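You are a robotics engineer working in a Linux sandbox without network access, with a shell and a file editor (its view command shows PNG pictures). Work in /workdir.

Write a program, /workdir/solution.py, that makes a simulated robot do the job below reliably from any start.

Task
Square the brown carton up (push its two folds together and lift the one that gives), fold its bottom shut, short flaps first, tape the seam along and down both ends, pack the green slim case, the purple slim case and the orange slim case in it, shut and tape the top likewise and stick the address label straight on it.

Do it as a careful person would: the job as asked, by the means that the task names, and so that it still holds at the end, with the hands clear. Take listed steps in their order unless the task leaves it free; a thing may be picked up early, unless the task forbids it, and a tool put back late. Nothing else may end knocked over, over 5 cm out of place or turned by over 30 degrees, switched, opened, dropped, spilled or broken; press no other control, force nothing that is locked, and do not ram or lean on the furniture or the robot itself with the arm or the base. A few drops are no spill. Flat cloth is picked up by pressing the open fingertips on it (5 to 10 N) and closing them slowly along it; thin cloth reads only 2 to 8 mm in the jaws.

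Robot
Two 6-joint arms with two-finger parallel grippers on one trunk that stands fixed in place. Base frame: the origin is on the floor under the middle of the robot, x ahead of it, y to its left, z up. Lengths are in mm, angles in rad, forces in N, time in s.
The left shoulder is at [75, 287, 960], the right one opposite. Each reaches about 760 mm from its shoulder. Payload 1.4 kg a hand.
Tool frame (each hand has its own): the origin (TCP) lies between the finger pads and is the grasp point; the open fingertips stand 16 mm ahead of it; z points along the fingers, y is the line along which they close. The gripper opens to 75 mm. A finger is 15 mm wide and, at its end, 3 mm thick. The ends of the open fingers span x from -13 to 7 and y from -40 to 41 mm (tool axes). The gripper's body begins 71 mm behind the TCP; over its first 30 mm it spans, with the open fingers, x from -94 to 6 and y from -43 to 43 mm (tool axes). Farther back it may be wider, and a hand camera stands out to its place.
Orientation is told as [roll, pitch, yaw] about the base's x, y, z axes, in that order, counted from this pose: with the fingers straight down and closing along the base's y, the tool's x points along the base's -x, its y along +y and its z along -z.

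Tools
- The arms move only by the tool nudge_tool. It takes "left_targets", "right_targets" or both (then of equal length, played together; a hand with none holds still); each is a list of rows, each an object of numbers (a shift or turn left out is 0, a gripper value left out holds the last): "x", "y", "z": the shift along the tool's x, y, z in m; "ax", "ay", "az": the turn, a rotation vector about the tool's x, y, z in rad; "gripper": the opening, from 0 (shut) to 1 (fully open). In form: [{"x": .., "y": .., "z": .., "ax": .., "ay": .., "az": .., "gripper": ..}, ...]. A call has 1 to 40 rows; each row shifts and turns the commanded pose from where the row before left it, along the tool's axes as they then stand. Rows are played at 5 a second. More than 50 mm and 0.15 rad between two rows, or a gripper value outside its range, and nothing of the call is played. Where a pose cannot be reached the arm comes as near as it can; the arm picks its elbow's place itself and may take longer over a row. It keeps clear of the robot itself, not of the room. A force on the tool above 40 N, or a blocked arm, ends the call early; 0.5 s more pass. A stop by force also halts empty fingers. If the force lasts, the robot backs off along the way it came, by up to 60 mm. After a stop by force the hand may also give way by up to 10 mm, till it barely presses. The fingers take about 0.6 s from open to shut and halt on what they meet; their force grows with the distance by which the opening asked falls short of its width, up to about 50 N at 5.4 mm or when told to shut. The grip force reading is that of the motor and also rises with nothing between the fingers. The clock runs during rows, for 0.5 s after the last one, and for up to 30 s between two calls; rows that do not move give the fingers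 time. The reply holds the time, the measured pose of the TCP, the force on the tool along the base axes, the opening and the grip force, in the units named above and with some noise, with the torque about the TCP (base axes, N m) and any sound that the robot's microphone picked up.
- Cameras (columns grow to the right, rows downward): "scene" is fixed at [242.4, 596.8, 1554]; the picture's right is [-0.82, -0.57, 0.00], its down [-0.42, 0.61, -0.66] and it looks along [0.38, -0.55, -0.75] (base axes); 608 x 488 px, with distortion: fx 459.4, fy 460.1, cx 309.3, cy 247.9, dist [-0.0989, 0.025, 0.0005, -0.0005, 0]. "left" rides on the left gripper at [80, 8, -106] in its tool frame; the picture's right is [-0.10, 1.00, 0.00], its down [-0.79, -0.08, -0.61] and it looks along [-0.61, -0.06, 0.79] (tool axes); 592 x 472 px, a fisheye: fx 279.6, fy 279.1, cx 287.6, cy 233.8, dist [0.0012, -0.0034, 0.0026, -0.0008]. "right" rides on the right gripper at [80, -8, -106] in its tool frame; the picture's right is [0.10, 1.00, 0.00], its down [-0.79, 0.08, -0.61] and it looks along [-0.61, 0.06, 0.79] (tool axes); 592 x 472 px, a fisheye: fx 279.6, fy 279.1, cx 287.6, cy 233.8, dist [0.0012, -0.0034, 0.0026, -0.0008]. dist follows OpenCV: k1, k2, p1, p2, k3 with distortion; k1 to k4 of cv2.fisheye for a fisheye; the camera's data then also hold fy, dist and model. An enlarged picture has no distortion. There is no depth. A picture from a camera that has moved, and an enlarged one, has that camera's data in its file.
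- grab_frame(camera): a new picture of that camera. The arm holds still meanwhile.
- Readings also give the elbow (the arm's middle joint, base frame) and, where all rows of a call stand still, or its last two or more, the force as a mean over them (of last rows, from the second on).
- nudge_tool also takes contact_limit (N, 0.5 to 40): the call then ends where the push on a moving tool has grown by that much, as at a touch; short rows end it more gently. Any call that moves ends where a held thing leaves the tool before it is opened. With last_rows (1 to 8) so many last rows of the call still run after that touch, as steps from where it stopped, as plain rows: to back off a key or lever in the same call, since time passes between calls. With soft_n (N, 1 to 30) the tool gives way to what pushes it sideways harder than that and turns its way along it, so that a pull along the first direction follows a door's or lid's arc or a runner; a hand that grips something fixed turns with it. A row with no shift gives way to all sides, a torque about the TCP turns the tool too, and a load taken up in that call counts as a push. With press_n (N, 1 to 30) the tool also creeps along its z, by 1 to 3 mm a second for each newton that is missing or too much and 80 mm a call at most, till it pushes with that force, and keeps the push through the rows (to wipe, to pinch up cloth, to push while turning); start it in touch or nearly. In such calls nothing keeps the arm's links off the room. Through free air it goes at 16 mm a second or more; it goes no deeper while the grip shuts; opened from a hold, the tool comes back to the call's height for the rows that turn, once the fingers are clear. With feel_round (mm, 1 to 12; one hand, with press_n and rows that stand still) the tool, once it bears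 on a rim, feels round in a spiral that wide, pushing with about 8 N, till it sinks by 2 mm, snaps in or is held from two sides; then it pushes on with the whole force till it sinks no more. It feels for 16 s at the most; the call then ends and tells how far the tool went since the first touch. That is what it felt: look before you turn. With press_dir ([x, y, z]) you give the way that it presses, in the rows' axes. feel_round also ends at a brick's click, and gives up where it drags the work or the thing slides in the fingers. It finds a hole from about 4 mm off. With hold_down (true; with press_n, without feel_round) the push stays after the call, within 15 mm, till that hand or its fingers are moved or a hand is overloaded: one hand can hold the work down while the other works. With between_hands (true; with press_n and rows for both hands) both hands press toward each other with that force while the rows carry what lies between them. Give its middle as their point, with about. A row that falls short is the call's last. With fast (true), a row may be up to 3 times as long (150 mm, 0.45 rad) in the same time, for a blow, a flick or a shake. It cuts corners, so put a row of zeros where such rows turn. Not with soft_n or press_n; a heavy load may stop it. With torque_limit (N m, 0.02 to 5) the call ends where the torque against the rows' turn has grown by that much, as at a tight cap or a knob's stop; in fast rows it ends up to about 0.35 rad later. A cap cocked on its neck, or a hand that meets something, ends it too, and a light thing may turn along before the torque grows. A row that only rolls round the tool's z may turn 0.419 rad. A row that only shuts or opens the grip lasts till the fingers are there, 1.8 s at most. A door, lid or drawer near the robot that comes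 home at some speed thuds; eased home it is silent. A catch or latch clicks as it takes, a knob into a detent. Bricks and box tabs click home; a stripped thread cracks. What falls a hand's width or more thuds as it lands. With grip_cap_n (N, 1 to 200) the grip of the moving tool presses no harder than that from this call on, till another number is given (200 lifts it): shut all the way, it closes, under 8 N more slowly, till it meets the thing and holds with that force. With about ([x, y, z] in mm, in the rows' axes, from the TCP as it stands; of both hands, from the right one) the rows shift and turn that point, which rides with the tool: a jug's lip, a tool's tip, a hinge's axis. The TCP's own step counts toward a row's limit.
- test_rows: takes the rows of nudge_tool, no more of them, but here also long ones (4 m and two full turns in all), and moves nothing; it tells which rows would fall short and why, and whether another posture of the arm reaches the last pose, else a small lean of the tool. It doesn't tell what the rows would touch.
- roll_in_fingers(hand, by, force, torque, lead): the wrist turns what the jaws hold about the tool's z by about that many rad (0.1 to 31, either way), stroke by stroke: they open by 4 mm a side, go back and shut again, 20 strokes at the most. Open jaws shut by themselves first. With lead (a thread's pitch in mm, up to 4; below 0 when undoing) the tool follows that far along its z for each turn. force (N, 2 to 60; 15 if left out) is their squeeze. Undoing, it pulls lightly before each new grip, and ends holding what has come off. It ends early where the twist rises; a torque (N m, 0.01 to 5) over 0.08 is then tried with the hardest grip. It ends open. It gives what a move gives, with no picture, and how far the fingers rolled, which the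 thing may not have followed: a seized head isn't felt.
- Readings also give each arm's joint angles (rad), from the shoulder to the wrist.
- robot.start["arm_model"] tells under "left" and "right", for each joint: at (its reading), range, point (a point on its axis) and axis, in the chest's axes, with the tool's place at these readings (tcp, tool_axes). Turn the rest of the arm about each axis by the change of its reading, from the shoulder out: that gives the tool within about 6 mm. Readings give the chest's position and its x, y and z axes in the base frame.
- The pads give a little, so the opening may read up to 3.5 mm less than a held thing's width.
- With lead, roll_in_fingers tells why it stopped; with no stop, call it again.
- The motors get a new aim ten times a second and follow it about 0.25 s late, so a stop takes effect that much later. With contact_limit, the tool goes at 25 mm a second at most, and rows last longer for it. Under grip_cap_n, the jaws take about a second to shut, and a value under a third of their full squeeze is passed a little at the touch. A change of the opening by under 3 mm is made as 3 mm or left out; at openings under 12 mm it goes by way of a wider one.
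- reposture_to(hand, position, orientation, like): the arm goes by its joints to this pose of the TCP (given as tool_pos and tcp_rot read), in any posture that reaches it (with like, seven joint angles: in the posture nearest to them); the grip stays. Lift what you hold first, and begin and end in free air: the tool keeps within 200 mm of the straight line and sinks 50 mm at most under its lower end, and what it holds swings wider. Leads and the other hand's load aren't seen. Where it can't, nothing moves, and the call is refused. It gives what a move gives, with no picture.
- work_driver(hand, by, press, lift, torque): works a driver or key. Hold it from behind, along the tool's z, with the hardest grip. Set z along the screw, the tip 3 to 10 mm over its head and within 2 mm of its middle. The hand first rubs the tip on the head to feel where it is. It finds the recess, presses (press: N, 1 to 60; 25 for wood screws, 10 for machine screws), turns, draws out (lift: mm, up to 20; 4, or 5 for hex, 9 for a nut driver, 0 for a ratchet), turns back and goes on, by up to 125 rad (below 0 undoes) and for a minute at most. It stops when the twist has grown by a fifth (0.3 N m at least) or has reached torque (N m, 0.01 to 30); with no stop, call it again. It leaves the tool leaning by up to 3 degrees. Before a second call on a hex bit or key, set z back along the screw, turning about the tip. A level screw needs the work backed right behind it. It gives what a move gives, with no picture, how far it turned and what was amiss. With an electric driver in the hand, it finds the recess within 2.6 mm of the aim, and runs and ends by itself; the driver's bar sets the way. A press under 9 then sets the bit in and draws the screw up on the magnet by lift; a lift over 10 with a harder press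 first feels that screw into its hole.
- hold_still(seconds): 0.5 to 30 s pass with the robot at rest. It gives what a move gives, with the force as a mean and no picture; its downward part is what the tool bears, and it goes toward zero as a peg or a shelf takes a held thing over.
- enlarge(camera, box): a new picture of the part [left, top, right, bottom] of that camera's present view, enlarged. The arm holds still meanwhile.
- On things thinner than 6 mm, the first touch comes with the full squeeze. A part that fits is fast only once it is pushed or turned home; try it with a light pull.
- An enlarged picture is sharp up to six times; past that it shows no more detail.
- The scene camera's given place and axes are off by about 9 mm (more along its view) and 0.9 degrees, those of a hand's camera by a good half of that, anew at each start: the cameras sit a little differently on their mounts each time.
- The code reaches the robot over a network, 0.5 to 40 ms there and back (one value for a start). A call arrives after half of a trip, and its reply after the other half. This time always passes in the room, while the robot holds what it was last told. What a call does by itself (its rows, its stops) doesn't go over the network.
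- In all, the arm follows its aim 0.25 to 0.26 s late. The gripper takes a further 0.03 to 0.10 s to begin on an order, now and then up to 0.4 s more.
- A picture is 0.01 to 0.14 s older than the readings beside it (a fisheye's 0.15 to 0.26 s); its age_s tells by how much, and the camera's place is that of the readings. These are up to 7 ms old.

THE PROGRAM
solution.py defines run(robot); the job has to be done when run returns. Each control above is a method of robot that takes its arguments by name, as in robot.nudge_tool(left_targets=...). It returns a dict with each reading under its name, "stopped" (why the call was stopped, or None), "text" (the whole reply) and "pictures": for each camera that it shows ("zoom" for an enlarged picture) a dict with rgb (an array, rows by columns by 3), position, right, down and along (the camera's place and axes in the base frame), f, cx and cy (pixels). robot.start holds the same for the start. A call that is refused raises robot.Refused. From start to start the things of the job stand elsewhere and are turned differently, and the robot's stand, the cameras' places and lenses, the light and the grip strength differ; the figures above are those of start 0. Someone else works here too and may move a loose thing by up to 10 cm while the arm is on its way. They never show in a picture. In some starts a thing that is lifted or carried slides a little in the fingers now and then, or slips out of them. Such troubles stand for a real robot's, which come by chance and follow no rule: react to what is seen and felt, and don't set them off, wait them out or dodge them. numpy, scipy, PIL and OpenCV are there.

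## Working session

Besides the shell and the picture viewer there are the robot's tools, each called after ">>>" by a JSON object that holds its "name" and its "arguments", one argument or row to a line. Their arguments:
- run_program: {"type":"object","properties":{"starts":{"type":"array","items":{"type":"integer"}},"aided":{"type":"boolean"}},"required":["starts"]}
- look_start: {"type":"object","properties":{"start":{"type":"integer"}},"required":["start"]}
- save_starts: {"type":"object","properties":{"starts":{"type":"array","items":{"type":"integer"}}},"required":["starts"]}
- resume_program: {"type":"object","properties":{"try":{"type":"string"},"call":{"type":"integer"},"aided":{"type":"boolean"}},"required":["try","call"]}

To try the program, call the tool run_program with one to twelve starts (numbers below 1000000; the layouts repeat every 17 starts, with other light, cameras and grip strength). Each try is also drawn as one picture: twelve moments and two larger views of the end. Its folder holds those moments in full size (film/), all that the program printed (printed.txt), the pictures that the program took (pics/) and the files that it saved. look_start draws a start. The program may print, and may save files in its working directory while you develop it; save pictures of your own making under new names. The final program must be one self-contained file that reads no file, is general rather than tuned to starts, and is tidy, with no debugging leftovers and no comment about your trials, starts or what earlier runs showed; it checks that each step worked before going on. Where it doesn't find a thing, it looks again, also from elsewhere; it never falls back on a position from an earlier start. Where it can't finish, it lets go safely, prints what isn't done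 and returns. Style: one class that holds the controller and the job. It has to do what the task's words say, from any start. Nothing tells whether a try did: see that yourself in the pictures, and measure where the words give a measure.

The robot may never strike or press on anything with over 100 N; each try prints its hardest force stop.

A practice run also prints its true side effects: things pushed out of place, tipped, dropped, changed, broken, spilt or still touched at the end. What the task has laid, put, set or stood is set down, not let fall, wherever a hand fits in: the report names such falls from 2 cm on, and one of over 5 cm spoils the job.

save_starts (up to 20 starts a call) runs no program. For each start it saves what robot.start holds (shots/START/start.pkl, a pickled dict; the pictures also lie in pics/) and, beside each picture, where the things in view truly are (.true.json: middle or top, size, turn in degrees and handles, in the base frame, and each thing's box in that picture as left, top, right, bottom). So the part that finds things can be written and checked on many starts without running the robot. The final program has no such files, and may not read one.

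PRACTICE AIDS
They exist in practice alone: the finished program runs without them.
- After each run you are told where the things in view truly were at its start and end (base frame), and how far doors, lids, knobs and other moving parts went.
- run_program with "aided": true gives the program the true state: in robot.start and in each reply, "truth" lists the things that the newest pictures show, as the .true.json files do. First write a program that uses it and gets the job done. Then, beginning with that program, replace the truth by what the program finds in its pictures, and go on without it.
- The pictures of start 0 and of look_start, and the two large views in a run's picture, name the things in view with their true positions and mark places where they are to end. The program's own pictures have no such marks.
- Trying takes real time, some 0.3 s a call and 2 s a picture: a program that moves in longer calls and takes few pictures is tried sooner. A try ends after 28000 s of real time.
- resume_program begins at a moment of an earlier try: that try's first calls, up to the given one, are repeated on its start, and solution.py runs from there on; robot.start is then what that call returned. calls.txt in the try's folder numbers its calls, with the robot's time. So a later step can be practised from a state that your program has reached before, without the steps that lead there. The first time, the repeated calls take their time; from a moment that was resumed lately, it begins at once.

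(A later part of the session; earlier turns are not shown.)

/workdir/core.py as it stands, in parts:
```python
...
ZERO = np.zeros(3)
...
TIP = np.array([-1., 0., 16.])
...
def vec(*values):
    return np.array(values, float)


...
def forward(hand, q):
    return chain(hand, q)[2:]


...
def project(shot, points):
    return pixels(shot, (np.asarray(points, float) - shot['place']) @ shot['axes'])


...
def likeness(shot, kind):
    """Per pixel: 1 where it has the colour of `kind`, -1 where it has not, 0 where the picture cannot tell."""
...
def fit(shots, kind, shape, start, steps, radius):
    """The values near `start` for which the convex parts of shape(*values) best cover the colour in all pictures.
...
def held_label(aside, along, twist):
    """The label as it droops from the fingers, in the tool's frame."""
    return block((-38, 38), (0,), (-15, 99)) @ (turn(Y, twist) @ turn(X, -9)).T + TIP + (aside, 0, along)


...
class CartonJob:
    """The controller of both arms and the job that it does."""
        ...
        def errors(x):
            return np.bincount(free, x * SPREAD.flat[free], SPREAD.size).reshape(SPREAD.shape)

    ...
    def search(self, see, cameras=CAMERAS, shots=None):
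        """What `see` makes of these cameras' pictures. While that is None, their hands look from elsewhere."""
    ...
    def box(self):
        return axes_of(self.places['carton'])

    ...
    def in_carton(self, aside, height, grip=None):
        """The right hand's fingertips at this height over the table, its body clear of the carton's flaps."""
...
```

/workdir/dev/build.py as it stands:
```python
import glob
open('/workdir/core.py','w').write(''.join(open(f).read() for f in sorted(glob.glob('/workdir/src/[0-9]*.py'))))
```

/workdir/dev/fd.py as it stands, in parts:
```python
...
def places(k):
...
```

View /workdir/dev/a.png

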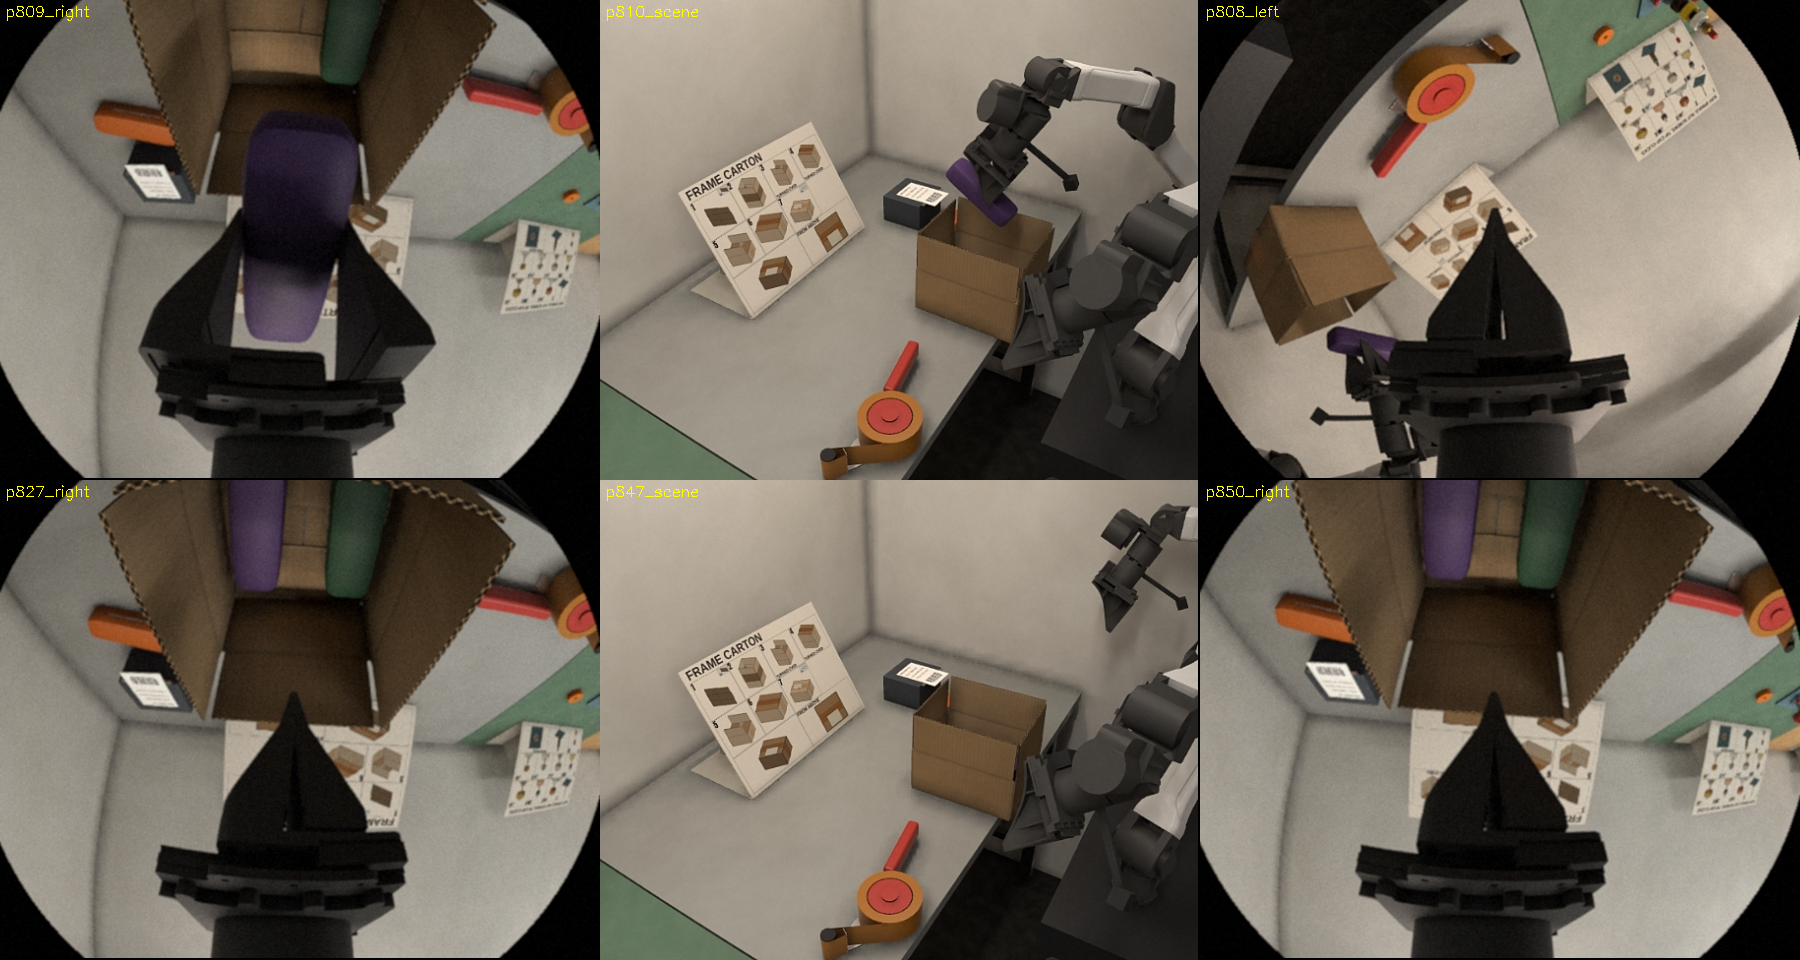

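```bash
cd /workdir; cat > dev/ic.py <<'E'
import sys,pickle,glob,re; sys.path[:0]=['/workdir']
from core import *
def load(f):
    s=CartonJob.__new__(CartonJob); s.__dict__.update(pickle.load(open(f,'rb'))); return s
E
cat > /tmp/t.py <<'E'
import sys; sys.path[:0]=['/workdir/dev','/workdir']
import core; sys.modules['core_used']=core
from ic import *
np.set_printoptions(precision=2,suppress=True,linewidth=200)
for d in sorted(glob.glob('/workdir/runs/132_*'))+sorted(glob.glob('/workdir/runs/130_*'))+sorted(glob.glob('/workdir/runs/12[0-8]_*')):
    try: t=open(d+'/log.txt').read()
    except: continue
    m=re.search(r'CK (\d+) pack',t) or (re.search(r'CK (844) ',t) if '204' in d else None)
    if not m: continue
    s=load(f'{d}/ck{m[1]}.pk'); mid,u,v=s.box(); o=[]
    for a in (-36,0,38):
      for h in (62,21):
        aim=s.in_carton(a,h); c=aim.p+aim.R@(vec(105,-8,-126)-TIP)-mid
        o.append('%4.0f/%2.0f'%(c@u,np.degrees(np.arcsin(aim.R[:,2]@u))))
    print(d[14:],np.round(s.places['carton'][[0,1,3]]),np.round(s.errors['right'][:6],2),*o)
E
python3 dev/build.py; python3 /tmp/t.py
```

```text
132_start204 [414.  54.  -1.] [-0.02  0.01 -0.    0.03 -0.04 -0.03] -127/ 6 -123/ 4 -118/ 2 -113/ 0 -123/ 4 -118/ 2
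132_start205 [381.  30.  -4.] [ 0.02 -0.   -0.   -0.   -0.    0.01] -108/-2 -108/-2 -108/-2 -108/-2 -108/-2 -108/-2
132_start208 [382.  16.  -0.] [-0.01 -0.   -0.01  0.02 -0.02 -0.02] -108/-2 -108/-2 -108/-2 -108/-2 -108/-2 -108/-2
132_start210 [385.  38.  -5.] [-0.02 -0.    0.01  0.02 -0.02  0.03] -108/-2 -108/-2 -108/-2 -108/-2 -108/-2 -108/-2
132_start214 [384.  36.  -3.] [-0.01 -0.   -0.01  0.04  0.03 -0.02] -108/-2 -108/-2 -108/-2 -108/-2 -108/-2 -108/-2
132_start219 [379.  17.   0.] [-0.01 -0.   -0.01 -0.02  0.02 -0.04] -108/-2 -108/-2 -108/-2 -108/-2 -108/-2 -108/-2
122_start68 [399.  21.  -3.] [-0.02  0.01 -0.    0.03 -0.04 -0.03] -108/-2 -108/-2 -108/-2 -108/-2 -108/-2 -108/-2
122_start69 [381.  28.  -3.] [ 0.02 -0.01  0.   -0.01 -0.    0.01] -108/-2 -108/-2 -108/-2 -108/-2 -108/-2 -108/-2
122_start70 [375.  34.  -2.] [-0.03  0.01 -0.02  0.06  0.03 -0.03] -108/-2 -108/-2 -108/-2 -108/-2 -108/-2 -108/-2
122_start71 [372.  31.  -4.] [ 0.   -0.   -0.    0.04  0.02 -0.02] -108/-2 -108/-2 -108/-2 -108/-2 -108/-2 -108/-2
122_start72 [389.  30.  -5.] [-0.   -0.   -0.01  0.01 -0.01 -0.02] -108/-2 -108/-2 -108/-2 -108/-2 -108/-2 -108/-2
122_start73 [379.  50.  -3.] [0.01 0.   0.   0.04 0.   0.01] -108/-2 -108/-2 -108/-2 -108/-2 -108/-2 -108/-2
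122_start75 [385.  26.  -1.] [-0.01  0.01  0.02  0.02 -0.02  0.03] -108/-2 -108/-2 -108/-2 -108/-2 -108/-2 -108/-2
122_start77 [392.  24.  -2.] [-0.02  0.01  0.02  0.05 -0.01 -0.01] -108/-2 -108/-2 -108/-2 -108/-2 -108/-2 -108/-2
122_start78 [375.  31.  -5.] [-0.01 -0.01 -0.    0.04  0.03 -0.02] -108/-2 -108/-2 -108/-2 -108/-2 -108/-2 -108/-2
122_start80 [381.  65.  -4.] [ 0.03  0.01 -0.    0.01 -0.02  0.06] -118/ 2 -108/-2 -108/-2 -108/-2 -108/-2 -108/-2
122_start84 [406.  21.  -4.] [ 0.04 -0.01 -0.   -0.06  0.01 -0.04] -113/ 0 -108/-2 -108/-2 -108/-2 -108/-2 -108/-2
125_start80 [385.  59.  -3.] [ 0.03  0.01 -0.    0.01 -0.02  0.06] -118/ 2 -108/-2 -108/-2 -108/-2 -108/-2 -108/-2
126_start80 [382.  68.  -4.] [ 0.03  0.01 -0.    0.01 -0.02  0.06] -118/ 2 -113/ 0 -108/-2 -108/-2 -108/-2 -108/-2
```

```bash
cd /workdir; cat src/7_close.py; awk '/CK 169/,/CK 348/' runs/132_start204/trace.txt | grep -v -E "park|^spot|settle" | cut -c1-165 | sed -n 18,110p
```

```text
    # ---- Folding the flaps shut ----

    def box(self):
        return axes_of(self.places['carton'])

    def find_carton(self, *flaps, cameras=CAMERAS):
        """Follows the standing carton, whose upper flaps are as before, or else at one of these sets of angles."""
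        guesses = [np.r_[self.places['carton'][:5], angles] for angles in flaps or [self.places['carton'][5:]]]
        self.places['carton'] = self.follow(standing_shape, guesses, STANDING_STEPS, cameras)
        return self.places['carton']

    @staticmethod
    def skid(way, rise, swing=0., roll=0.):
        """Tool axes with which the fingers' sloping edge climbs from their tips toward `way` by `rise`."""
        edge = unit(way * cos(rise) + UP * sin(rise) + cross(UP, way) * np.tan(np.radians(swing)))
        side = unit(cross(UP, edge))
        return turn(edge, roll) @ np.column_stack([edge, side, cross(edge, side)]) @ np.array([SKID, Y, cross(SKID, Y)])

    def on_flap(self, flap, angle, lift=None, twist=None):
        """The fingers' sloping edge presses on the edge of a flap folded by `angle`, or hovers over it by `lift`."""
        middle, u, v = self.box()
        inward, away, high = {'far': (-u, 108, 47), 'near': (u, 108, 47), 'left': (-v, 86, 50.5), 'right': (v, 86, 50.5)}[flap]
        angles, *columns = np.transpose(FOLDS[flap])
        offset, rise, swing, roll, reach, force = (np.interp(angle, angles, column) for column in columns)
        side, face = cross(UP, inward), UP * sin(angle) - inward * cos(angle)
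        hinge = middle - inward * away + UP * high + side * offset
        R = self.skid(-v if flap == 'right' else inward, rise, swing + (self.twists[flap] if twist is None else twist), roll)
        tip = 86 * (UP * cos(angle) + inward * sin(angle)) + 2 * face - reach * R @ SKID
        tip -= side * (tip @ side) / 2
        if flap != 'right':
            tip += face * max(0, 2 - tip @ face)
        return Aim(hinge + tip + UP * (lift or 0), R, HEEL, -UP * force * (lift is None), 0)

    def fold(self, hand, flap, end, start=0):
        """Comes down on a flap's edge and folds it to this angle."""
        self.twists[flap] = max((0, -4, 4, -8, 8, -12, -16), key=lambda twist: min(
            .15, *(self.slack(hand, self.on_flap(flap, angle, twist=twist)) for angle, *_ in FOLDS[flap])))
        self.go(hand, self.on_flap(flap, start, 40), by_joints=True)
        self.go(hand, self.on_flap(flap, start, 8))
        self.settle(hand, within=3)
        self.go(hand, self.on_flap(flap, start, 0), self.on_flap(flap, start), step=8)
        self.fold_on(hand, flap, start, end)

    def fold_on(self, hand, flap, start, end):
        """Follows the flap's arc stage by stage, and presses harder wherever the flap stays behind."""
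        extra = 0.
        for angle in np.linspace(start, end, (end - start) // 12 + 2):
            aim = self.on_flap(flap, angle)
            for _ in range(4):
                self.go(hand, shifted(aim, force=aim.force - extra * UP), step=8)
                behind = self.point(hand)[2] - aim.p[2]
                extra = np.clip(extra + .25 * (behind - 5), 0, 8)
                if behind < 10:
                    break
            self.require(behind < 16, f'the {flap} flap did not fold')

    def fold_short_flaps(self):
        """Folds both short flaps, and the right long one over them to keep them down."""
        left, right = self.find_carton()[7:]
        self.fold('left', 'far', 110)
        self.call('hold_still', seconds=10)
        middle, u, v = self.box()
        self.go('left', *(self.on_flap('far', angle, 8) for angle in (95, 80, 60)),
                Aim(middle + 175 * UP + 40 * (v - u), leaned(v, 25 * v - 20 * u)))
        self.find_carton((62, 0, left, right))
        self.fold('left', 'near', 105)
        self.find_carton((105, 125, left, right), cameras=('scene', 'right'))
        self.fold('right', 'right', 44)
        middle, u, v = self.box()
        self.go('left', shifted(self.on_flap('near', 105, 0), 125 * UP + 42 * v), step=12)
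        self.park('left')
        self.fold_on('right', 'right', 44, 88)
        self.go('right', self.on_flap('right', 60, 15), self.on_flap('right', 30, 30))
        self.find_carton((86, 88, left, 45))

    def fold_last_flap(self):
        """Folds the left long flap, which takes the right one along; the right hand stays on the seam."""
        bent = int(min(self.places['carton'][7], 88))
        self.fold('right', 'left', 90, bent if bent > 15 else 0)
        self.find_carton((90, 90, 90, 85), cameras=('scene', 'left'))

    def hold_seam(self):
        """Draws the right hand back till it only just spans the seam, while the left one pins the flap that it leaves."""
        middle, u, v = self.box()
        pin = Aim(middle - 60 * u + 28 * v + 52.5 * UP, leaned(u + v, 35 * v - 30 * u))
        self.go('left', shifted(pin, 60 * UP + 70 * v - 20 * u), by_joints=True)
        self.touch({'left': shifted(pin, 12 * UP)}, -UP, 10)
        seat = shifted(self.aim['right'], p=self.point('right'), force=-3 * UP)
        goal = middle + 12 * u + 20 * v + UP * (seat.p[2] - middle[2])
        self.go('right', seat, shifted(seat, p=goal, force=2.5 * unit(goal - seat.p) - 3 * UP), step=8)
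        self.go('right', shifted(seat, p=np.r_[self.point('right')[:2], goal[2]], force=-11 * UP))
        self.lift_off('left', by=50 * UP + 90 * v - 30 * u)
        self.park('left')
        self.find_carton((90, 90, 90, 85), cameras=('scene', 'left'))
#212 t354 grip_flaps:1161<carry:1187<g:143 l p[431,166,999] e[0,2,-1] r[1,0,0] F[0,0,0] g3 m0.73
#212 t354 grip_flaps:1161<carry:1187<g:143 r p[461,-10,994] e[4,-8,-6] r[-1,0,-1] F[-1,1,1] g3 m0.63
#213 t356 carry:1188<g:143<bring:1170 l p[381,153,1006] e[-6,2,-4] r[1,1,0] F[1,0,1] g3 m0.50
#213 t356 carry:1188<g:143<bring:1170 r p[467,-3,1006] e[0,-5,-4] r[-2,0,-1] F[0,1,0] g3 m0.60
#218 t361 carry:1190<g:143<bring:1170 l p[385,156,1000] e[-3,5,1] r[1,1,0] F[1,-1,-1] g3 m0.54
#218 t361 carry:1190<g:143<bring:1170 r p[468,-3,993] e[1,-5,-5] r[-1,0,-1] F[-1,0,1] g3 m0.66
#219 t362 carry:1191<g:143<bring:1170 l p[391,147,998] e[4,-4,0] r[-2,-1,0] F[-1,1,1] g40 m0.54
#219 t362 carry:1191<g:143<bring:1170 r p[464,12,995] e[-3,9,-3] r[2,0,1] F[0,-2,1] g40 m0.66
#220 t364 carry:1193<g:143<bring:1170 l p[375,177,999] e[5,-8,-1] r[-2,-1,-1] F[-3,3,1] g40 m0.57
#220 t364 carry:1193<g:143<bring:1170 r p[483,-21,993] e[0,8,-7] r[1,1,1] F[0,-4,2] g40 m0.68
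#221 t367 carry:1195<g:143<bring:1170 l p[387,153,1057] e[0,0,-3] r[0,0,0] F[0,0,1] g40 m0.29
#221 t367 carry:1195<g:143<bring:1170 r p[466,2,1064] e[-1,0,4] r[0,-1,0] F[1,0,-1] g40 m0.24
-- carry None
follow#227 standing_shape [440,90,875,28,0,0,0,3,5] q [0.95] l [0.02] TRUE [452,92,876,26] B l0 r0 f-1 b-1 sq88 T l0 r1 f0 b0
follow#230 standing_shape [440,90,875,28,0,0,0,4,5] q [0.95] l [0.02] TRUE [452,92,876,26] B l0 r0 f-1 b-1 sq88 T l0 r1 f0 b0
#231 t380 fold:1250<fold_short_flaps:1272<g:143 l p[555,160,1040] e[-4,-10,-1] r[-1,0,-1] F[1,1,0] g0 m0.16
#232 t381 fold:1251<fold_short_flaps:1272<g:143 l p[557,161,1006] e[-2,-8,-4] r[0,0,-1] F[0,1,0] g0 m0.16
#235 t384 fold:1253<fold_short_flaps:1272<g:143 l p[557,169,1002] e[-1,-1,0] r[-1,0,0] F[1,0,-9] g0 m0.16
#236 t385 fold_on:1262<_fo:100<fold:1254 l p[557,168,1001] e[-1,-1,0] r[-1,0,0] F[1,0,-9] g0 m0.16
#237 t387 fold_on:1262<_fo:100<fold:1254 l p[542,161,1000] e[0,0,-1] r[-1,0,0] F[0,0,-9] g0 m0.20
#238 t388 fold_on:1262<_fo:100<fold:1254 l p[527,154,996] e[0,2,-1] r[-1,0,0] F[0,0,-8] g0 m0.24
#239 t389 fold_on:1262<_fo:100<fold:1254 l p[511,145,987] e[-1,1,-3] r[-1,1,0] F[0,0,-7] g0 m0.28
#240 t391 fold_on:1262<_fo:100<fold:1254 l p[493,137,968] e[-7,0,-12] r[0,3,0] F[0,0,-5] g0 m0.32
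#241 t392 fold_on:1262<_fo:100<fold:1254 l p[481,131,950] e[-7,0,-18] r[-1,4,0] F[0,0,-3] g0 m0.36
#242 t393 fold_on:1262<_fo:100<fold:1254 l p[475,125,945] e[-5,-1,-9] r[-1,2,0] F[0,0,-4] g0 m0.38
#243 t395 fold_on:1262<_fo:100<fold:1254 l p[472,123,932] e[-2,1,-6] r[-1,1,0] F[0,0,-4] g0 m0.39
#244 t396 fold_on:1262<_fo:100<fold:1254 l p[471,124,922] e[1,4,-5] r[0,1,0] F[-1,-1,-3] g0 m0.35
#245 t397 fold_on:1262<_fo:100<fold:1254 l p[468,123,909] e[1,4,-4] r[0,0,1] F[-1,-1,-4] g0 m0.31
#246 t398 fold_on:1262<_fo:100<fold:1254 l p[466,122,895] e[0,5,-2] r[1,0,0] F[0,-1,-4] g0 m0.26
    far 110 tw 0 TRUE [450,90,876,26] B l110 r0 f-1 b-1 sq88 T l0 r1 f-0 b1
#249 t414 fold_short_flaps:1275<g:143<seal:1534 l p[385,104,1051] e[-1,-2,1] r[0,0,0] F[0,0,0] g0 m0.47
follow#252 standing_shape [440,90,875,28,0,62,0,4,-3] q [0.92] l [0.02] TRUE [450,90,876,26] B l66 r0 f-1 b-1 sq88 T l0 r1 f-0 b1
#253 t419 fold:1250<fold_short_flaps:1278<g:143 l p[323,9,1041] e[-1,1,0] r[1,0,0] F[0,0,0] g0 m0.16
#254 t421 fold:1251<fold_short_flaps:1278<g:143 l p[325,9,1006] e[1,1,-3] r[0,1,1] F[0,0,1] g0 m0.29
#256 t423 fold:1253<fold_short_flaps:1278<g:143 l p[322,6,1003] e[-2,-1,2] r[-1,1,0] F[1,0,-9] g0 m0.32
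#257 t424 fold_on:1262<_fo:100<fold:1254 l p[322,6,1003] e[-2,-1,2] r[-1,1,0] F[1,0,-9] g0 m0.32
#258 t425 fold_on:1262<_fo:100<fold:1254 l p[338,14,1001] e[-3,-3,0] r[0,0,0] F[1,1,-8] g0 m0.26
#259 t427 fold_on:1262<_fo:100<fold:1254 l p[361,28,988] e[4,2,-8] r[2,-1,0] F[0,0,-7] g0 m0.23
#260 t428 fold_on:1262<_fo:100<fold:1254 l p[377,39,972] e[4,5,-15] r[3,-2,-1] F[0,1,-4] g0 m0.20
#261 t429 fold_on:1262<_fo:100<fold:1254 l p[386,48,960] e[0,6,-17] r[4,0,-1] F[0,0,-3] g0 m0.20
#262 t431 fold_on:1262<_fo:100<fold:1254 l p[396,53,948] e[-1,5,-15] r[3,0,-1] F[0,1,-3] g0 m0.22
#263 t432 fold_on:1262<_fo:100<fold:1254 l p[399,56,940] e[-7,3,-7] r[2,1,-1] F[1,0,-3] g0 m0.26
#264 t433 fold_on:1262<_fo:100<fold:1254 l p[399,52,936] e[-10,-3,2] r[-1,3,-1] F[2,1,-6] g0 m0.33
#265 t434 fold_on:1262<_fo:100<fold:1254 l p[401,51,933] e[-11,-6,13] r[-2,3,0] F[2,0,-10] g0 m0.38
#266 t435 fold_on:1262<_fo:100<fold:1254 l p[400,49,933] e[-12,-7,13] r[-2,3,0] F[2,0,-12] g0 m0.38
#267 t436 fold_on:1262<_fo:100<fold:1254 l p[400,49,933] e[-12,-8,13] r[-2,3,0] F[2,0,-14] g0 m0.38
#268 t437 fold_on:1262<_fo:100<fold:1254 l p[401,49,933] e[-11,-7,13] r[-2,3,0] F[2,0,-16] g0 m0.38
#269 t438 fold_on:1262<_fo:100<fold:1254 l p[398,48,930] e[-14,-9,24] r[-3,3,0] F[2,-1,-23] g0 m0.43
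#270 t439 fold_on:1262<_fo:100<fold:1254 l p[398,48,930] e[-14,-9,24] r[-3,3,0] F[2,-1,-23] g0 m0.43
#271 t440 fold_on:1262<_fo:100<fold:1254 l p[398,48,930] e[-14,-9,24] r[-3,3,0] F[2,-1,-23] g0 m0.43
#272 t441 fold_on:1262<_fo:100<fold:1254 l p[398,48,929] e[-14,-9,24] r[-3,3,0] F[2,-1,-23] g0 m0.43
    near 105 tw 4 TRUE [464,100,876,25] B l72 r82 f-1 b-3 sq87 T l0 r1 f-1 b2
== ERR #273 the near flap did not fold ['fold_short_flaps:1278', 'fold:1254', '_fo:100', 'fold_on:1267'] TRUE [464,100,876,25] B l72 r82 f-1 b-3 sq87 T l0 r1 f-1 b2
#275 t445 let_go:1895<g:143<attempt:1925 l p[401,52,925] e[3,5,-4] r[1,-1,1] F[-1,-1,0] g12 m0.39
#275 t445 let_go:1895<g:143<attempt:1925 r p[271,-252,1009] e[0,-1,0] r[0,0,0] F[0,0,0] g12 m0.35
#276 t446 retreat:929<let_go:1905<g:143<attempt:1925 r p[274,-253,1037] e[3,-1,-1] r[0,0,0] F[-1,0,1] g12 m0.28
#277 t448 retreat:929<let_go:1906<g:143<attempt:1925 l p[401,54,1038] e[2,4,-1] r[-1,-1,1] F[0,-1,0] g12 m-0.07
== CK 281 let_go TRUE [464,107,876,25] B l66 r54 f-1 b-1 sq88 T l0 r1 f2 b0 t456
-- slide_gun None
follow#287 standing_shape [455,105,875,26,0,88,88,5,0] q [0.89, 0.95, 0.95, 0.95] l [0.02, 0.02, 0.02, 0.02] TRUE [464,107,876,25] B l66 r54 f-1 b-1 sq88 T l0 r1 f2 
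follow#290 standing_shape [455,105,875,26,0,88,88,5,2] q [0.95] l [0.02] TRUE [464,107,876,25] B l66 r54 f-1 b-1 sq88 T l0 r1 f2 b0
follow#293 standing_shape [455,105,875,26,0,88,88,5,3] q [0.95] l [0.02] TRUE [464,107,876,25] B l66 r54 f-1 b-1 sq88 T l0 r1 f2 b0
#294 t467 come_to:935<carry:1184<g:143<bring:1170 l p[404,166,1063] e[-3,-3,-2] r[0,0,0] F[0,1,0] g44 m0.33
#294 t467 come_to:935<carry:1184<g:143<bring:1170 r p[475,25,1068] e[-3,1,4] r[2,-2,0] F[1,0,-1] g44 m-0.25
follow#297 standing_shape [452,102,875,25,0,88,88,1,0] q [0.98] l [0.02] TRUE [464,107,876,25] B l66 r54 f-1 b-1 sq88 T l0 r1 f2 b0
#298 t470 carry:1186<g:143<bring:1170 l p[403,171,998] e[0,-1,-1] r[0,0,0] F[0,0,1] g44 m0.61
#298 t470 carry:1186<g:143<bring:1170 r p[475,18,993] e[0,-1,-7] r[0,1,0] F[-1,0,2] g44 m0.52
#299 t474 grip_flaps:1161<carry:1187<g:143 l p[403,174,998] e[-1,2,-1] r[0,0,0] F[0,0,0] g3 m0.61
#299 t474 grip_flaps:1161<carry:1187<g:143 r p[480,11,992] e[5,-7,-8] r[-1,0,-2] F[-1,0,2] g3 m0.52
#300 t475 carry:1188<g:143<bring:1170 l p[382,155,1004] e[-5,3,-5] r[0,2,0] F[0,0,1] g3 m0.50
#300 t475 carry:1188<g:143<bring:1170 r p[469,-2,999] e[2,-4,-11] r[-2,1,-1] F[-1,0,2] g3 m0.60
#305 t480 carry:1190<g:143<bring:1170 l p[383,156,999] e[-4,4,0] r[1,1,0] F[1,-1,-1] g3 m0.54
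#305 t480 carry:1190<g:143<bring:1170 r p[466,-3,993] e[0,-5,-5] r[-1,1,-1] F[0,0,1] g3 m0.66
#306 t482 carry:1191<g:143<bring:1170 l p[391,148,1000] e[4,-4,1] r[0,-1,-1] F[-1,1,0] g40 m0.54
#306 t482 carry:1191<g:143<bring:1170 r p[462,7,994] e[-5,5,-4] r[1,1,1] F[0,-1,1] g40 m0.66
#307 t484 carry:1193<g:143<bring:1170 l p[375,177,1001] e[5,-7,2] r[-1,-1,0] F[-2,3,0] g40 m0.57
#307 t484 carry:1193<g:143<bring:1170 r p[479,-23,991] e[-5,6,-9] r[1,2,1] F[1,-4,2] g40 m0.68
#308 t486 carry:1195<g:143<bring:1170 l p[385,151,1059] e[-2,-2,0] r[-1,0,0] F[0,0,0] g40 m0.29
#308 t486 carry:1195<g:143<bring:1170 r p[467,3,1065] e[0,2,6] r[0,-1,0] F[0,0,-1] g40 m0.24
-- carry None
follow#314 standing_shape [438,85,875,28,0,88,88,1,5] q [0.95] l [0.02] TRUE [448,88,876,27] B l66 r54 f-1 b-1 sq88 T l0 r1 f1 b0
follow#317 standing_shape [438,85,875,29,0,88,88,4,4] q [0.95] l [0.02] TRUE [448,88,876,27] B l66 r54 f-1 b-1 sq88 T l0 r1 f1 b0
#318 t499 fold:1250<fold_short_flaps:1272<g:143 l p[552,154,1041] e[-4,-12,0] r[-1,0,-1] F[1,2,-1] g0 m0.19
#319 t500 fold:1251<fold_short_flaps:1272<g:143 l p[552,155,1004] e[-3,-11,-5] r[1,1,-1] F[1,1,0] g0 m0.19
#322 t503 fold:1253<fold_short_flaps:1272<g:143 l p[540,164,971] e[-15,-2,-31] r[-2,7,-1] F[1,0,-5] g0 m0.19
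#323 t504 fold_on:1262<_fo:100<fold:1254 l p[539,163,970] e[-16,-3,-31] r[-2,7,-1] F[1,0,-5] g0 m0.19
#324 t506 fold_on:1262<_fo:100<fold:1254 l p[516,154,950] e[-24,-3,-51] r[-1,10,-1] F[0,0,-1] g0 m0.23
#325 t507 fold_on:1262<_fo:100<fold:1254 l p[502,140,942] e[-23,-8,-55] r[-1,11,-1] F[0,0,1] g0 m0.27
#326 t508 fold_on:1262<_fo:100<fold:1254 l p[491,135,943] e[-19,-5,-47] r[-2,10,-1] F[-1,0,1] g0 m0.31
#327 t510 fold_on:1262<_fo:100<fold:1254 l p[481,130,944] e[-16,-2,-36] r[-1,8,-1] F[0,0,-1] g0 m0.35
#328 t511 fold_on:1262<_fo:100<fold:1254 l p[473,123,938] e[-13,-3,-30] r[-1,6,-1] F[0,0,-1] g0 m0.39
#329 t512 fold_on:1262<_fo:100<fold:1254 l p[469,122,937] e[-9,1,-17] r[-1,4,-1] F[0,0,-3] g0 m0.41
#330 t514 fold_on:1262<_fo:100<fold:1254 l p[466,122,929] e[-5,5,-10] r[1,2,0] F[0,-1,-3] g0 m0.42
```

```bash
cd /workdir; R=runs/132_start214; cut -c1-200 $R/log.txt | tail -32 | head -20; awk '/CK [0-9]* seal/{n++} n>=2' $R/trace.txt | grep -v -E "park|settle" | cut -c1-165 | head -70; ls $R/p10[0-2][0-9]*.png | tr '\n' ' '
```

```text
CK 1083 let_go TRUE [389,70,792,27] B l90 r90 f90 b90 sq90 T l90 r90 f90 b90 t1553
spot address label None  q-0.00
spot address label None  q-0.00
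spot address label None  q-0.00
spot address label None  q-0.01
spot address label None  q-1.00
spot address label None  q0.00
spot address label None  q-1.00
spot address label None  q0.00
ERR #1101 the address label was not found ['take_label:1793', 'come_to:933', '<lambda>:1793', 'find:919'] TRUE [389,70,792,27] B l90 r90 f90 b90 sq90 T l90 r90 f90 b90
CK 1109 let_go TRUE [389,70,792,27] B l90 r90 f90 b90 sq90 T l90 r90 f90 b90 t1590
spot address label None  q-0.00
spot address label None  q-0.00
spot address label None  q-0.00
spot address label None  q-0.00
spot address label None  q-1.00
spot address label None  q0.00
spot address label None  q-1.00
spot address label None  q0.00
ERR #1127 the address label was not found ['take_label:1793', 'come_to:933', '<lambda>:1793', 'find:919'] TRUE [389,70,792,27] B l90 r90 f90 b90 sq90 T l90 r90 f90 b90
== CK 990 seal TRUE [389,70,792,27] B l90 r90 f90 b90 sq90 T l90 r90 f90 b90 t1420
-- clear_feeder None
spot address label [615,-273,739,6] d[-10,-13,-1] q0.49
#994 t1425 come_to:935<take_label:1793<g:143<label:1875 r p[534,-281,876] e[0,2,0] r[0,0,0] F[0,0,0] g30 m0.48
spot address label [616,-272,740,6] d[-9,-12,-1] q0.55
#998 t1428 take_label:1794<g:143<label:1875 r p[533,-281,817] e[-6,0,-7] r[0,2,0] F[4,0,-1] g30 m0.37
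#1002 t1432 take_label:1796<g:143<label:1875 r p[577,-276,814] e[2,1,-2] r[0,0,0] F[-5,0,2] g30 m0.26
#1005 t1436 take_label:1798<g:143<label:1875 r p[575,-280,823] e[0,-3,7] r[0,-1,0] F[3,0,-2] g0 m0.26
#1006 t1440 take_label:1800<g:143<label:1875 r p[550,-281,946] e[1,-1,0] r[0,0,-1] F[-1,0,0] g0 m0.48
-- take_label None
follow#1008 standing_shape [381,63,793,26,90,90,90,90,90] q [0.96] l [0.0] TRUE [389,70,792,27] B l90 r90 f90 b90 sq90 T l90 r90 f90 b90
#1009 t1445 lay_label:1833<g:143<label:1876 r p[320,86,939] e[-4,2,-2] r[0,0,1] F[1,0,0] g0 m0.64
follow#1011 standing_shape [381,63,793,25,90,90,90,90,90] q [0.95] l [0.0] TRUE [389,70,792,27] B l90 r90 f90 b90 sq90 T l90 r90 f90 b90
#1012 t1450 lay_label:1835<g:143<label:1876 l p[485,108,973] e[-4,-9,2] r[0,0,-1] F[1,1,-1] g0 m0.23
#1015 t1452 retreat:929<search:877<label_in_fingers:1817<_lf:163 l p[486,107,1041] e[1,-1,0] r[-2,-5,0] F[0,0,0] g0 m-0.25
#1016 t1456 search:881<label_in_fingers:1817<_lf:163<lay_label:1836 l p[230,365,1001] e[0,0,4] r[0,-1,0] F[1,0,-3] g0 m0.17
#1019 t1459 search:881<label_in_fingers:1817<_lf:163<lay_label:1836 l p[378,215,998] e[2,0,0] r[0,-1,0] F[0,0,0] g0 m0.41
#1022 t1462 search:883<label_in_fingers:1817<_lf:163 l p[482,105,1044] e[-3,-3,3] r[-2,-5,0] F[1,0,-1] g0 m-0.25
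#1023 t1464 search:884<label_in_fingers:1817<_lf:163 l p[488,115,962] e[-1,-2,-9] r[1,1,0] F[-1,0,3] g0 m0.23
== ERR #1023 the label is not in the fingers ['lay_label:1836', '_lf:163', 'label_in_fingers:1820'] TRUE [389,70,792,27] B l90 r90 f90 b90 sq90 T l90 r90 f90 b90
#1025 t1466 let_go:1895<g:143<attempt:1925 l p[489,112,958] e[-1,-2,-7] r[0,0,0] F[0,0,2] g12 m0.25
#1025 t1466 let_go:1895<g:143<attempt:1925 r p[318,88,940] e[-3,1,0] r[0,0,0] F[1,0,0] g12 m0.63
#1026 t1468 retreat:929<let_go:1905<g:143<attempt:1925 r p[317,89,1043] e[-2,1,2] r[0,0,0] F[1,0,0] g12 m0.62
#1027 t1470 retreat:929<let_go:1906<g:143<attempt:1925 l p[488,112,1040] e[-1,0,-1] r[-2,-5,0] F[0,0,0] g12 m-0.25
== CK 1031 let_go TRUE [389,70,792,27] B l90 r90 f90 b90 sq90 T l90 r90 f90 b90 t1480
-- clear_feeder None
#1035 t1484 retreat:929<search:877<find:918<<lambda>:1793 l p[222,467,1038] e[-1,2,-3] r[-1,0,0] F[-1,-1,2] g0 m0.40
#1035 t1484 retreat:929<search:877<find:918<<lambda>:1793 r p[272,-252,1039] e[1,-1,-2] r[0,0,0] F[-1,0,1] g0 m0.27
#1036 t1487 search:881<find:918<<lambda>:1793<come_to:933 l p[233,367,996] e[2,2,-1] r[0,0,0] F[-1,-1,2] g0 m0.17
#1036 t1487 search:881<find:918<<lambda>:1793<come_to:933 r p[231,-365,1001] e[0,0,4] r[-1,-1,0] F[1,0,-3] g0 m0.17
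#1040 t1494 search:881<find:918<<lambda>:1793<come_to:933 l p[377,212,996] e[1,-3,-2] r[0,0,0] F[0,1,1] g0 m0.41
#1040 t1494 search:881<find:918<<lambda>:1793<come_to:933 r p[381,-212,998] e[5,4,1] r[0,-1,0] F[-1,-1,0] g0 m0.45
#1044 t1499 search:881<find:918<<lambda>:1793<come_to:933 l p[311,140,1020] e[-3,-1,0] r[0,0,0] F[1,0,-1] g0 m0.27
#1044 t1499 search:881<find:918<<lambda>:1793<come_to:933 r p[314,-140,1026] e[0,2,6] r[1,-1,0] F[1,0,-3] g0 m0.31
#1048 t1507 search:883<find:918<<lambda>:1793 l p[221,465,1043] e[-2,0,2] r[2,0,0] F[3,1,-2] g0 m0.40
#1048 t1507 search:883<find:918<<lambda>:1793 r p[269,-251,1042] e[-2,0,1] r[0,0,0] F[1,0,-1] g0 m0.27
#1049 t1508 search:884<find:918<<lambda>:1793 l p[225,464,1013] e[1,-1,3] r[2,0,-1] F[1,1,-2] g0 m0.46
#1049 t1508 search:884<find:918<<lambda>:1793 r p[269,-251,1015] e[-3,1,4] r[0,0,0] F[1,1,-3] g0 m0.36
== ERR #1049 the address label was not found ['take_label:1793', 'come_to:933', '<lambda>:1793', 'find:919'] TRUE [389,70,792,27] B l90 r90 f90 b90 sq90 T l90 r90 f9
#1051 t1511 let_go:1895<g:143<attempt:1925 l p[224,462,1014] e[-1,-3,0] r[1,0,0] F[2,1,-1] g12 m0.46
#1051 t1511 let_go:1895<g:143<attempt:1925 r p[265,-251,1017] e[-5,1,2] r[0,-1,0] F[2,1,-3] g12 m0.37
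#1052 t1512 retreat:929<let_go:1905<g:143<attempt:1925 r p[264,-251,1040] e[0,-1,-1] r[0,0,0] F[0,0,0] g12 m0.27
#1053 t1513 retreat:929<let_go:1906<g:143<attempt:1925 l p[224,462,1038] e[0,0,-3] r[-1,0,0] F[-1,-1,2] g12 m0.41
== CK 1057 let_go TRUE [389,70,792,27] B l90 r90 f90 b90 sq90 T l90 r90 f90 b90 t1517
-- clear_feeder None
#1061 t1521 retreat:929<search:877<find:918<<lambda>:1793 l p[228,466,1039] e[1,2,-2] r[0,0,0] F[-2,-1,2] g0 m0.39
#1061 t1521 retreat:929<search:877<find:918<<lambda>:1793 r p[274,-252,1039] e[1,0,-2] r[0,0,0] F[0,0,1] g0 m0.26
#1062 t1524 search:881<find:918<<lambda>:1793<come_to:933 l p[234,367,996] e[4,2,-1] r[0,0,0] F[-2,-1,3] g0 m0.17
#1062 t1524 search:881<find:918<<lambda>:1793<come_to:933 r p[230,-366,1001] e[-1,0,4] r[-1,-1,0] F[2,0,-3] g0 m0.17
#1066 t1529 search:881<find:918<<lambda>:1793<come_to:933 l p[378,212,995] e[2,-3,-2] r[0,-1,0] F[-1,1,1] g0 m0.41
#1066 t1529 search:881<find:918<<lambda>:1793<come_to:933 r p[380,-213,997] e[4,2,-1] r[0,-1,0] F[-1,-1,1] g0 m0.45
#1070 t1534 search:881<find:918<<lambda>:1793<come_to:933 l p[314,142,1021] e[-1,1,1] r[0,1,0] F[0,0,0] g0 m0.27
#1070 t1534 search:881<find:918<<lambda>:1793<come_to:933 r p[313,-141,1021] e[-1,0,1] r[0,0,0] F[0,0,0] g0 m0.31
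#1074 t1543 search:883<find:918<<lambda>:1793 l p[224,465,1045] e[-2,2,4] r[1,0,1] F[3,1,-3] g0 m0.39
#1074 t1543 search:883<find:918<<lambda>:1793 r p[272,-253,1042] e[-1,0,1] r[0,-1,0] F[1,0,-1] g0 m0.26
#1075 t1544 search:884<find:918<<lambda>:1793 l p[225,464,1008] e[-1,1,4] r[1,0,0] F[3,1,-3] g0 m0.46
#1075 t1544 search:884<find:918<<lambda>:1793 r p[272,-252,1007] e[-2,1,1] r[0,-1,0] F[1,0,-1] g0 m0.35
== ERR #1075 the address label was not found ['take_label:1793', 'come_to:933', '<lambda>:1793', 'find:919'] TRUE [389,70,792,27] B l90 r90 f90 b90 sq90 T l90 r90 f9
#1077 t1547 let_go:1895<g:143<attempt:1925 l p[224,465,1004] e[-1,0,-4] r[0,1,0] F[-1,-1,2] g12 m0.46
#1077 t1547 let_go:1895<g:143<attempt:1925 r p[269,-250,1007] e[-3,2,0] r[0,0,0] F[1,0,0] g12 m0.36
#1078 t1548 retreat:929<let_go:1905<g:143<attempt:1925 r p[268,-251,1037] e[-1,-1,-4] r[0,1,0] F[-1,0,2] g12 m0.26
#1079 t1549 retreat:929<let_go:1906<g:143<attempt:1925 l p[223,467,1038] e[0,3,-3] r[-1,0,0] F[-1,-1,2] g12 m0.36
== CK 1083 let_go TRUE [389,70,792,27] B l90 r90 f90 b90 sq90 T l90 r90 f90 b90 t1553
-- clear_feeder None
#1087 t1558 retreat:929<search:877<find:918<<lambda>:1793 l p[224,462,1038] e[-2,0,-3] r[-1,0,0] F[0,0,1] g0 m0.41
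#1087 t1558 retreat:929<search:877<find:918<<lambda>:1793 r p[272,-253,1040] e[1,0,-1] r[0,0,0] F[-1,0,1] g0 m0.27
#1088 t1561 search:881<find:918<<lambda>:1793<come_to:933 l p[224,363,993] e[-6,-2,-4] r[-1,2,0] F[1,0,1] g0 m0.17
#1088 t1561 search:881<find:918<<lambda>:1793<come_to:933 r p[232,-366,1001] e[1,-1,4] r[-1,-1,0] F[1,0,-3] g0 m0.17
#1092 t1567 search:881<find:918<<lambda>:1793<come_to:933 l p[369,215,995] e[-7,0,-2] r[0,2,0] F[1,0,0] g0 m0.41
#1092 t1567 search:881<find:918<<lambda>:1793<come_to:933 r p[382,-211,996] e[6,4,-2] r[0,-1,0] F[-1,-1,2] g0 m0.45
runs/132_start214/p1007_scene.png runs/132_start214/p1008_left.png runs/132_start214/p1010_scene.png runs/132_start214/p1011_left.png runs/132_start214/p1013_scene.png runs/132_start214/p1014_left.png runs/132_start214/p1017_scene.png runs/132_start214/p1018_left.png runs/132_start214/p1020_scene.png runs/132_start214/p1021_left.png 
```

```bash
cd /workdir; R=runs/132_start214; cat > /tmp/t.py <<'E'
import sys; sys.path[:0]=['/workdir/dev','/workdir']
import core; sys.modules['core_used']=core
from ic import *
np.set_printoptions(precision=2,suppress=True,linewidth=200)
R='/workdir/runs/132_start214/'
ims=[]
for pair in (('p1013_scene','p1014_left'),('p1017_scene','p1018_left'),('p1020_scene','p1021_left')):
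    shots=[dict(pickle.load(open(R+f+'.pkl','rb')),screens=[]) for f in pair]
    p,Rm=forward('right',shots[0]['arms']['right'][0])
    sh=lambda *s:[held_label(*s)@Rm.T+p]
    sits,q=fit(shots,'white',sh,ZERO,(4,4,3),110); print(sits,q,[round(float(fit([x],'white',sh,ZERO,(4,4,3),110)[1]),2) for x in shots], shots[0]['truth'].get('address label'))
    for s in shots:
        c=project(s,sh(0,0,0)[0].mean(0)).astype(int); im=s['rgb'][:,:,::-1].copy(); lk=likeness(s,'white')
        b=np.dstack([((lk+1)*127).astype(np.uint8)]*3)
        for i in (im,b): cv2.polylines(i,[cv2.convexHull(project(s,sh(*sits)[0]).astype(np.int32))],True,(0,0,255),1)
        x0,y0=np.clip(c-110,0,(370,250)); ims.append(cv2.resize(np.vstack([im[y0:y0+220,x0:x0+220],b[y0:y0+220,x0:x0+220]]),None,fx=1.4,fy=1.4))
cv2.imwrite('/workdir/dev/a.png',np.hstack(ims))
E
python3 /tmp/t.py
```

```text
[ -4.12 -10.     0.  ] -0.024220409 [0.73, -1.0] {'name': 'address label', 'centre': [350.0, 108.0, 909.0], 'size': [76.0, 114.0, 0.0], 'yaw': -63.0, 'tilt': 43, 'foot_top_z': [873.0, 945.0]}
[ -8.  -20.    4.5] 0.12730408 [0.61, -0.46] {'name': 'address label', 'centre': [350.0, 108.0, 909.0], 'size': [76.0, 114.0, 0.0], 'yaw': -63.0, 'tilt': 43, 'foot_top_z': [873.0, 946.0]}
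[-33.5  -81.    56.25] -0.0004377879617232417 [0.18, -0.0] {'name': 'address label', 'centre': [350.0, 109.0, 910.0], 'size': [76.0, 114.0, 0.0], 'yaw': -63.0, 'tilt': 43, 'foot_top_z': [873.0, 946.0]}
```

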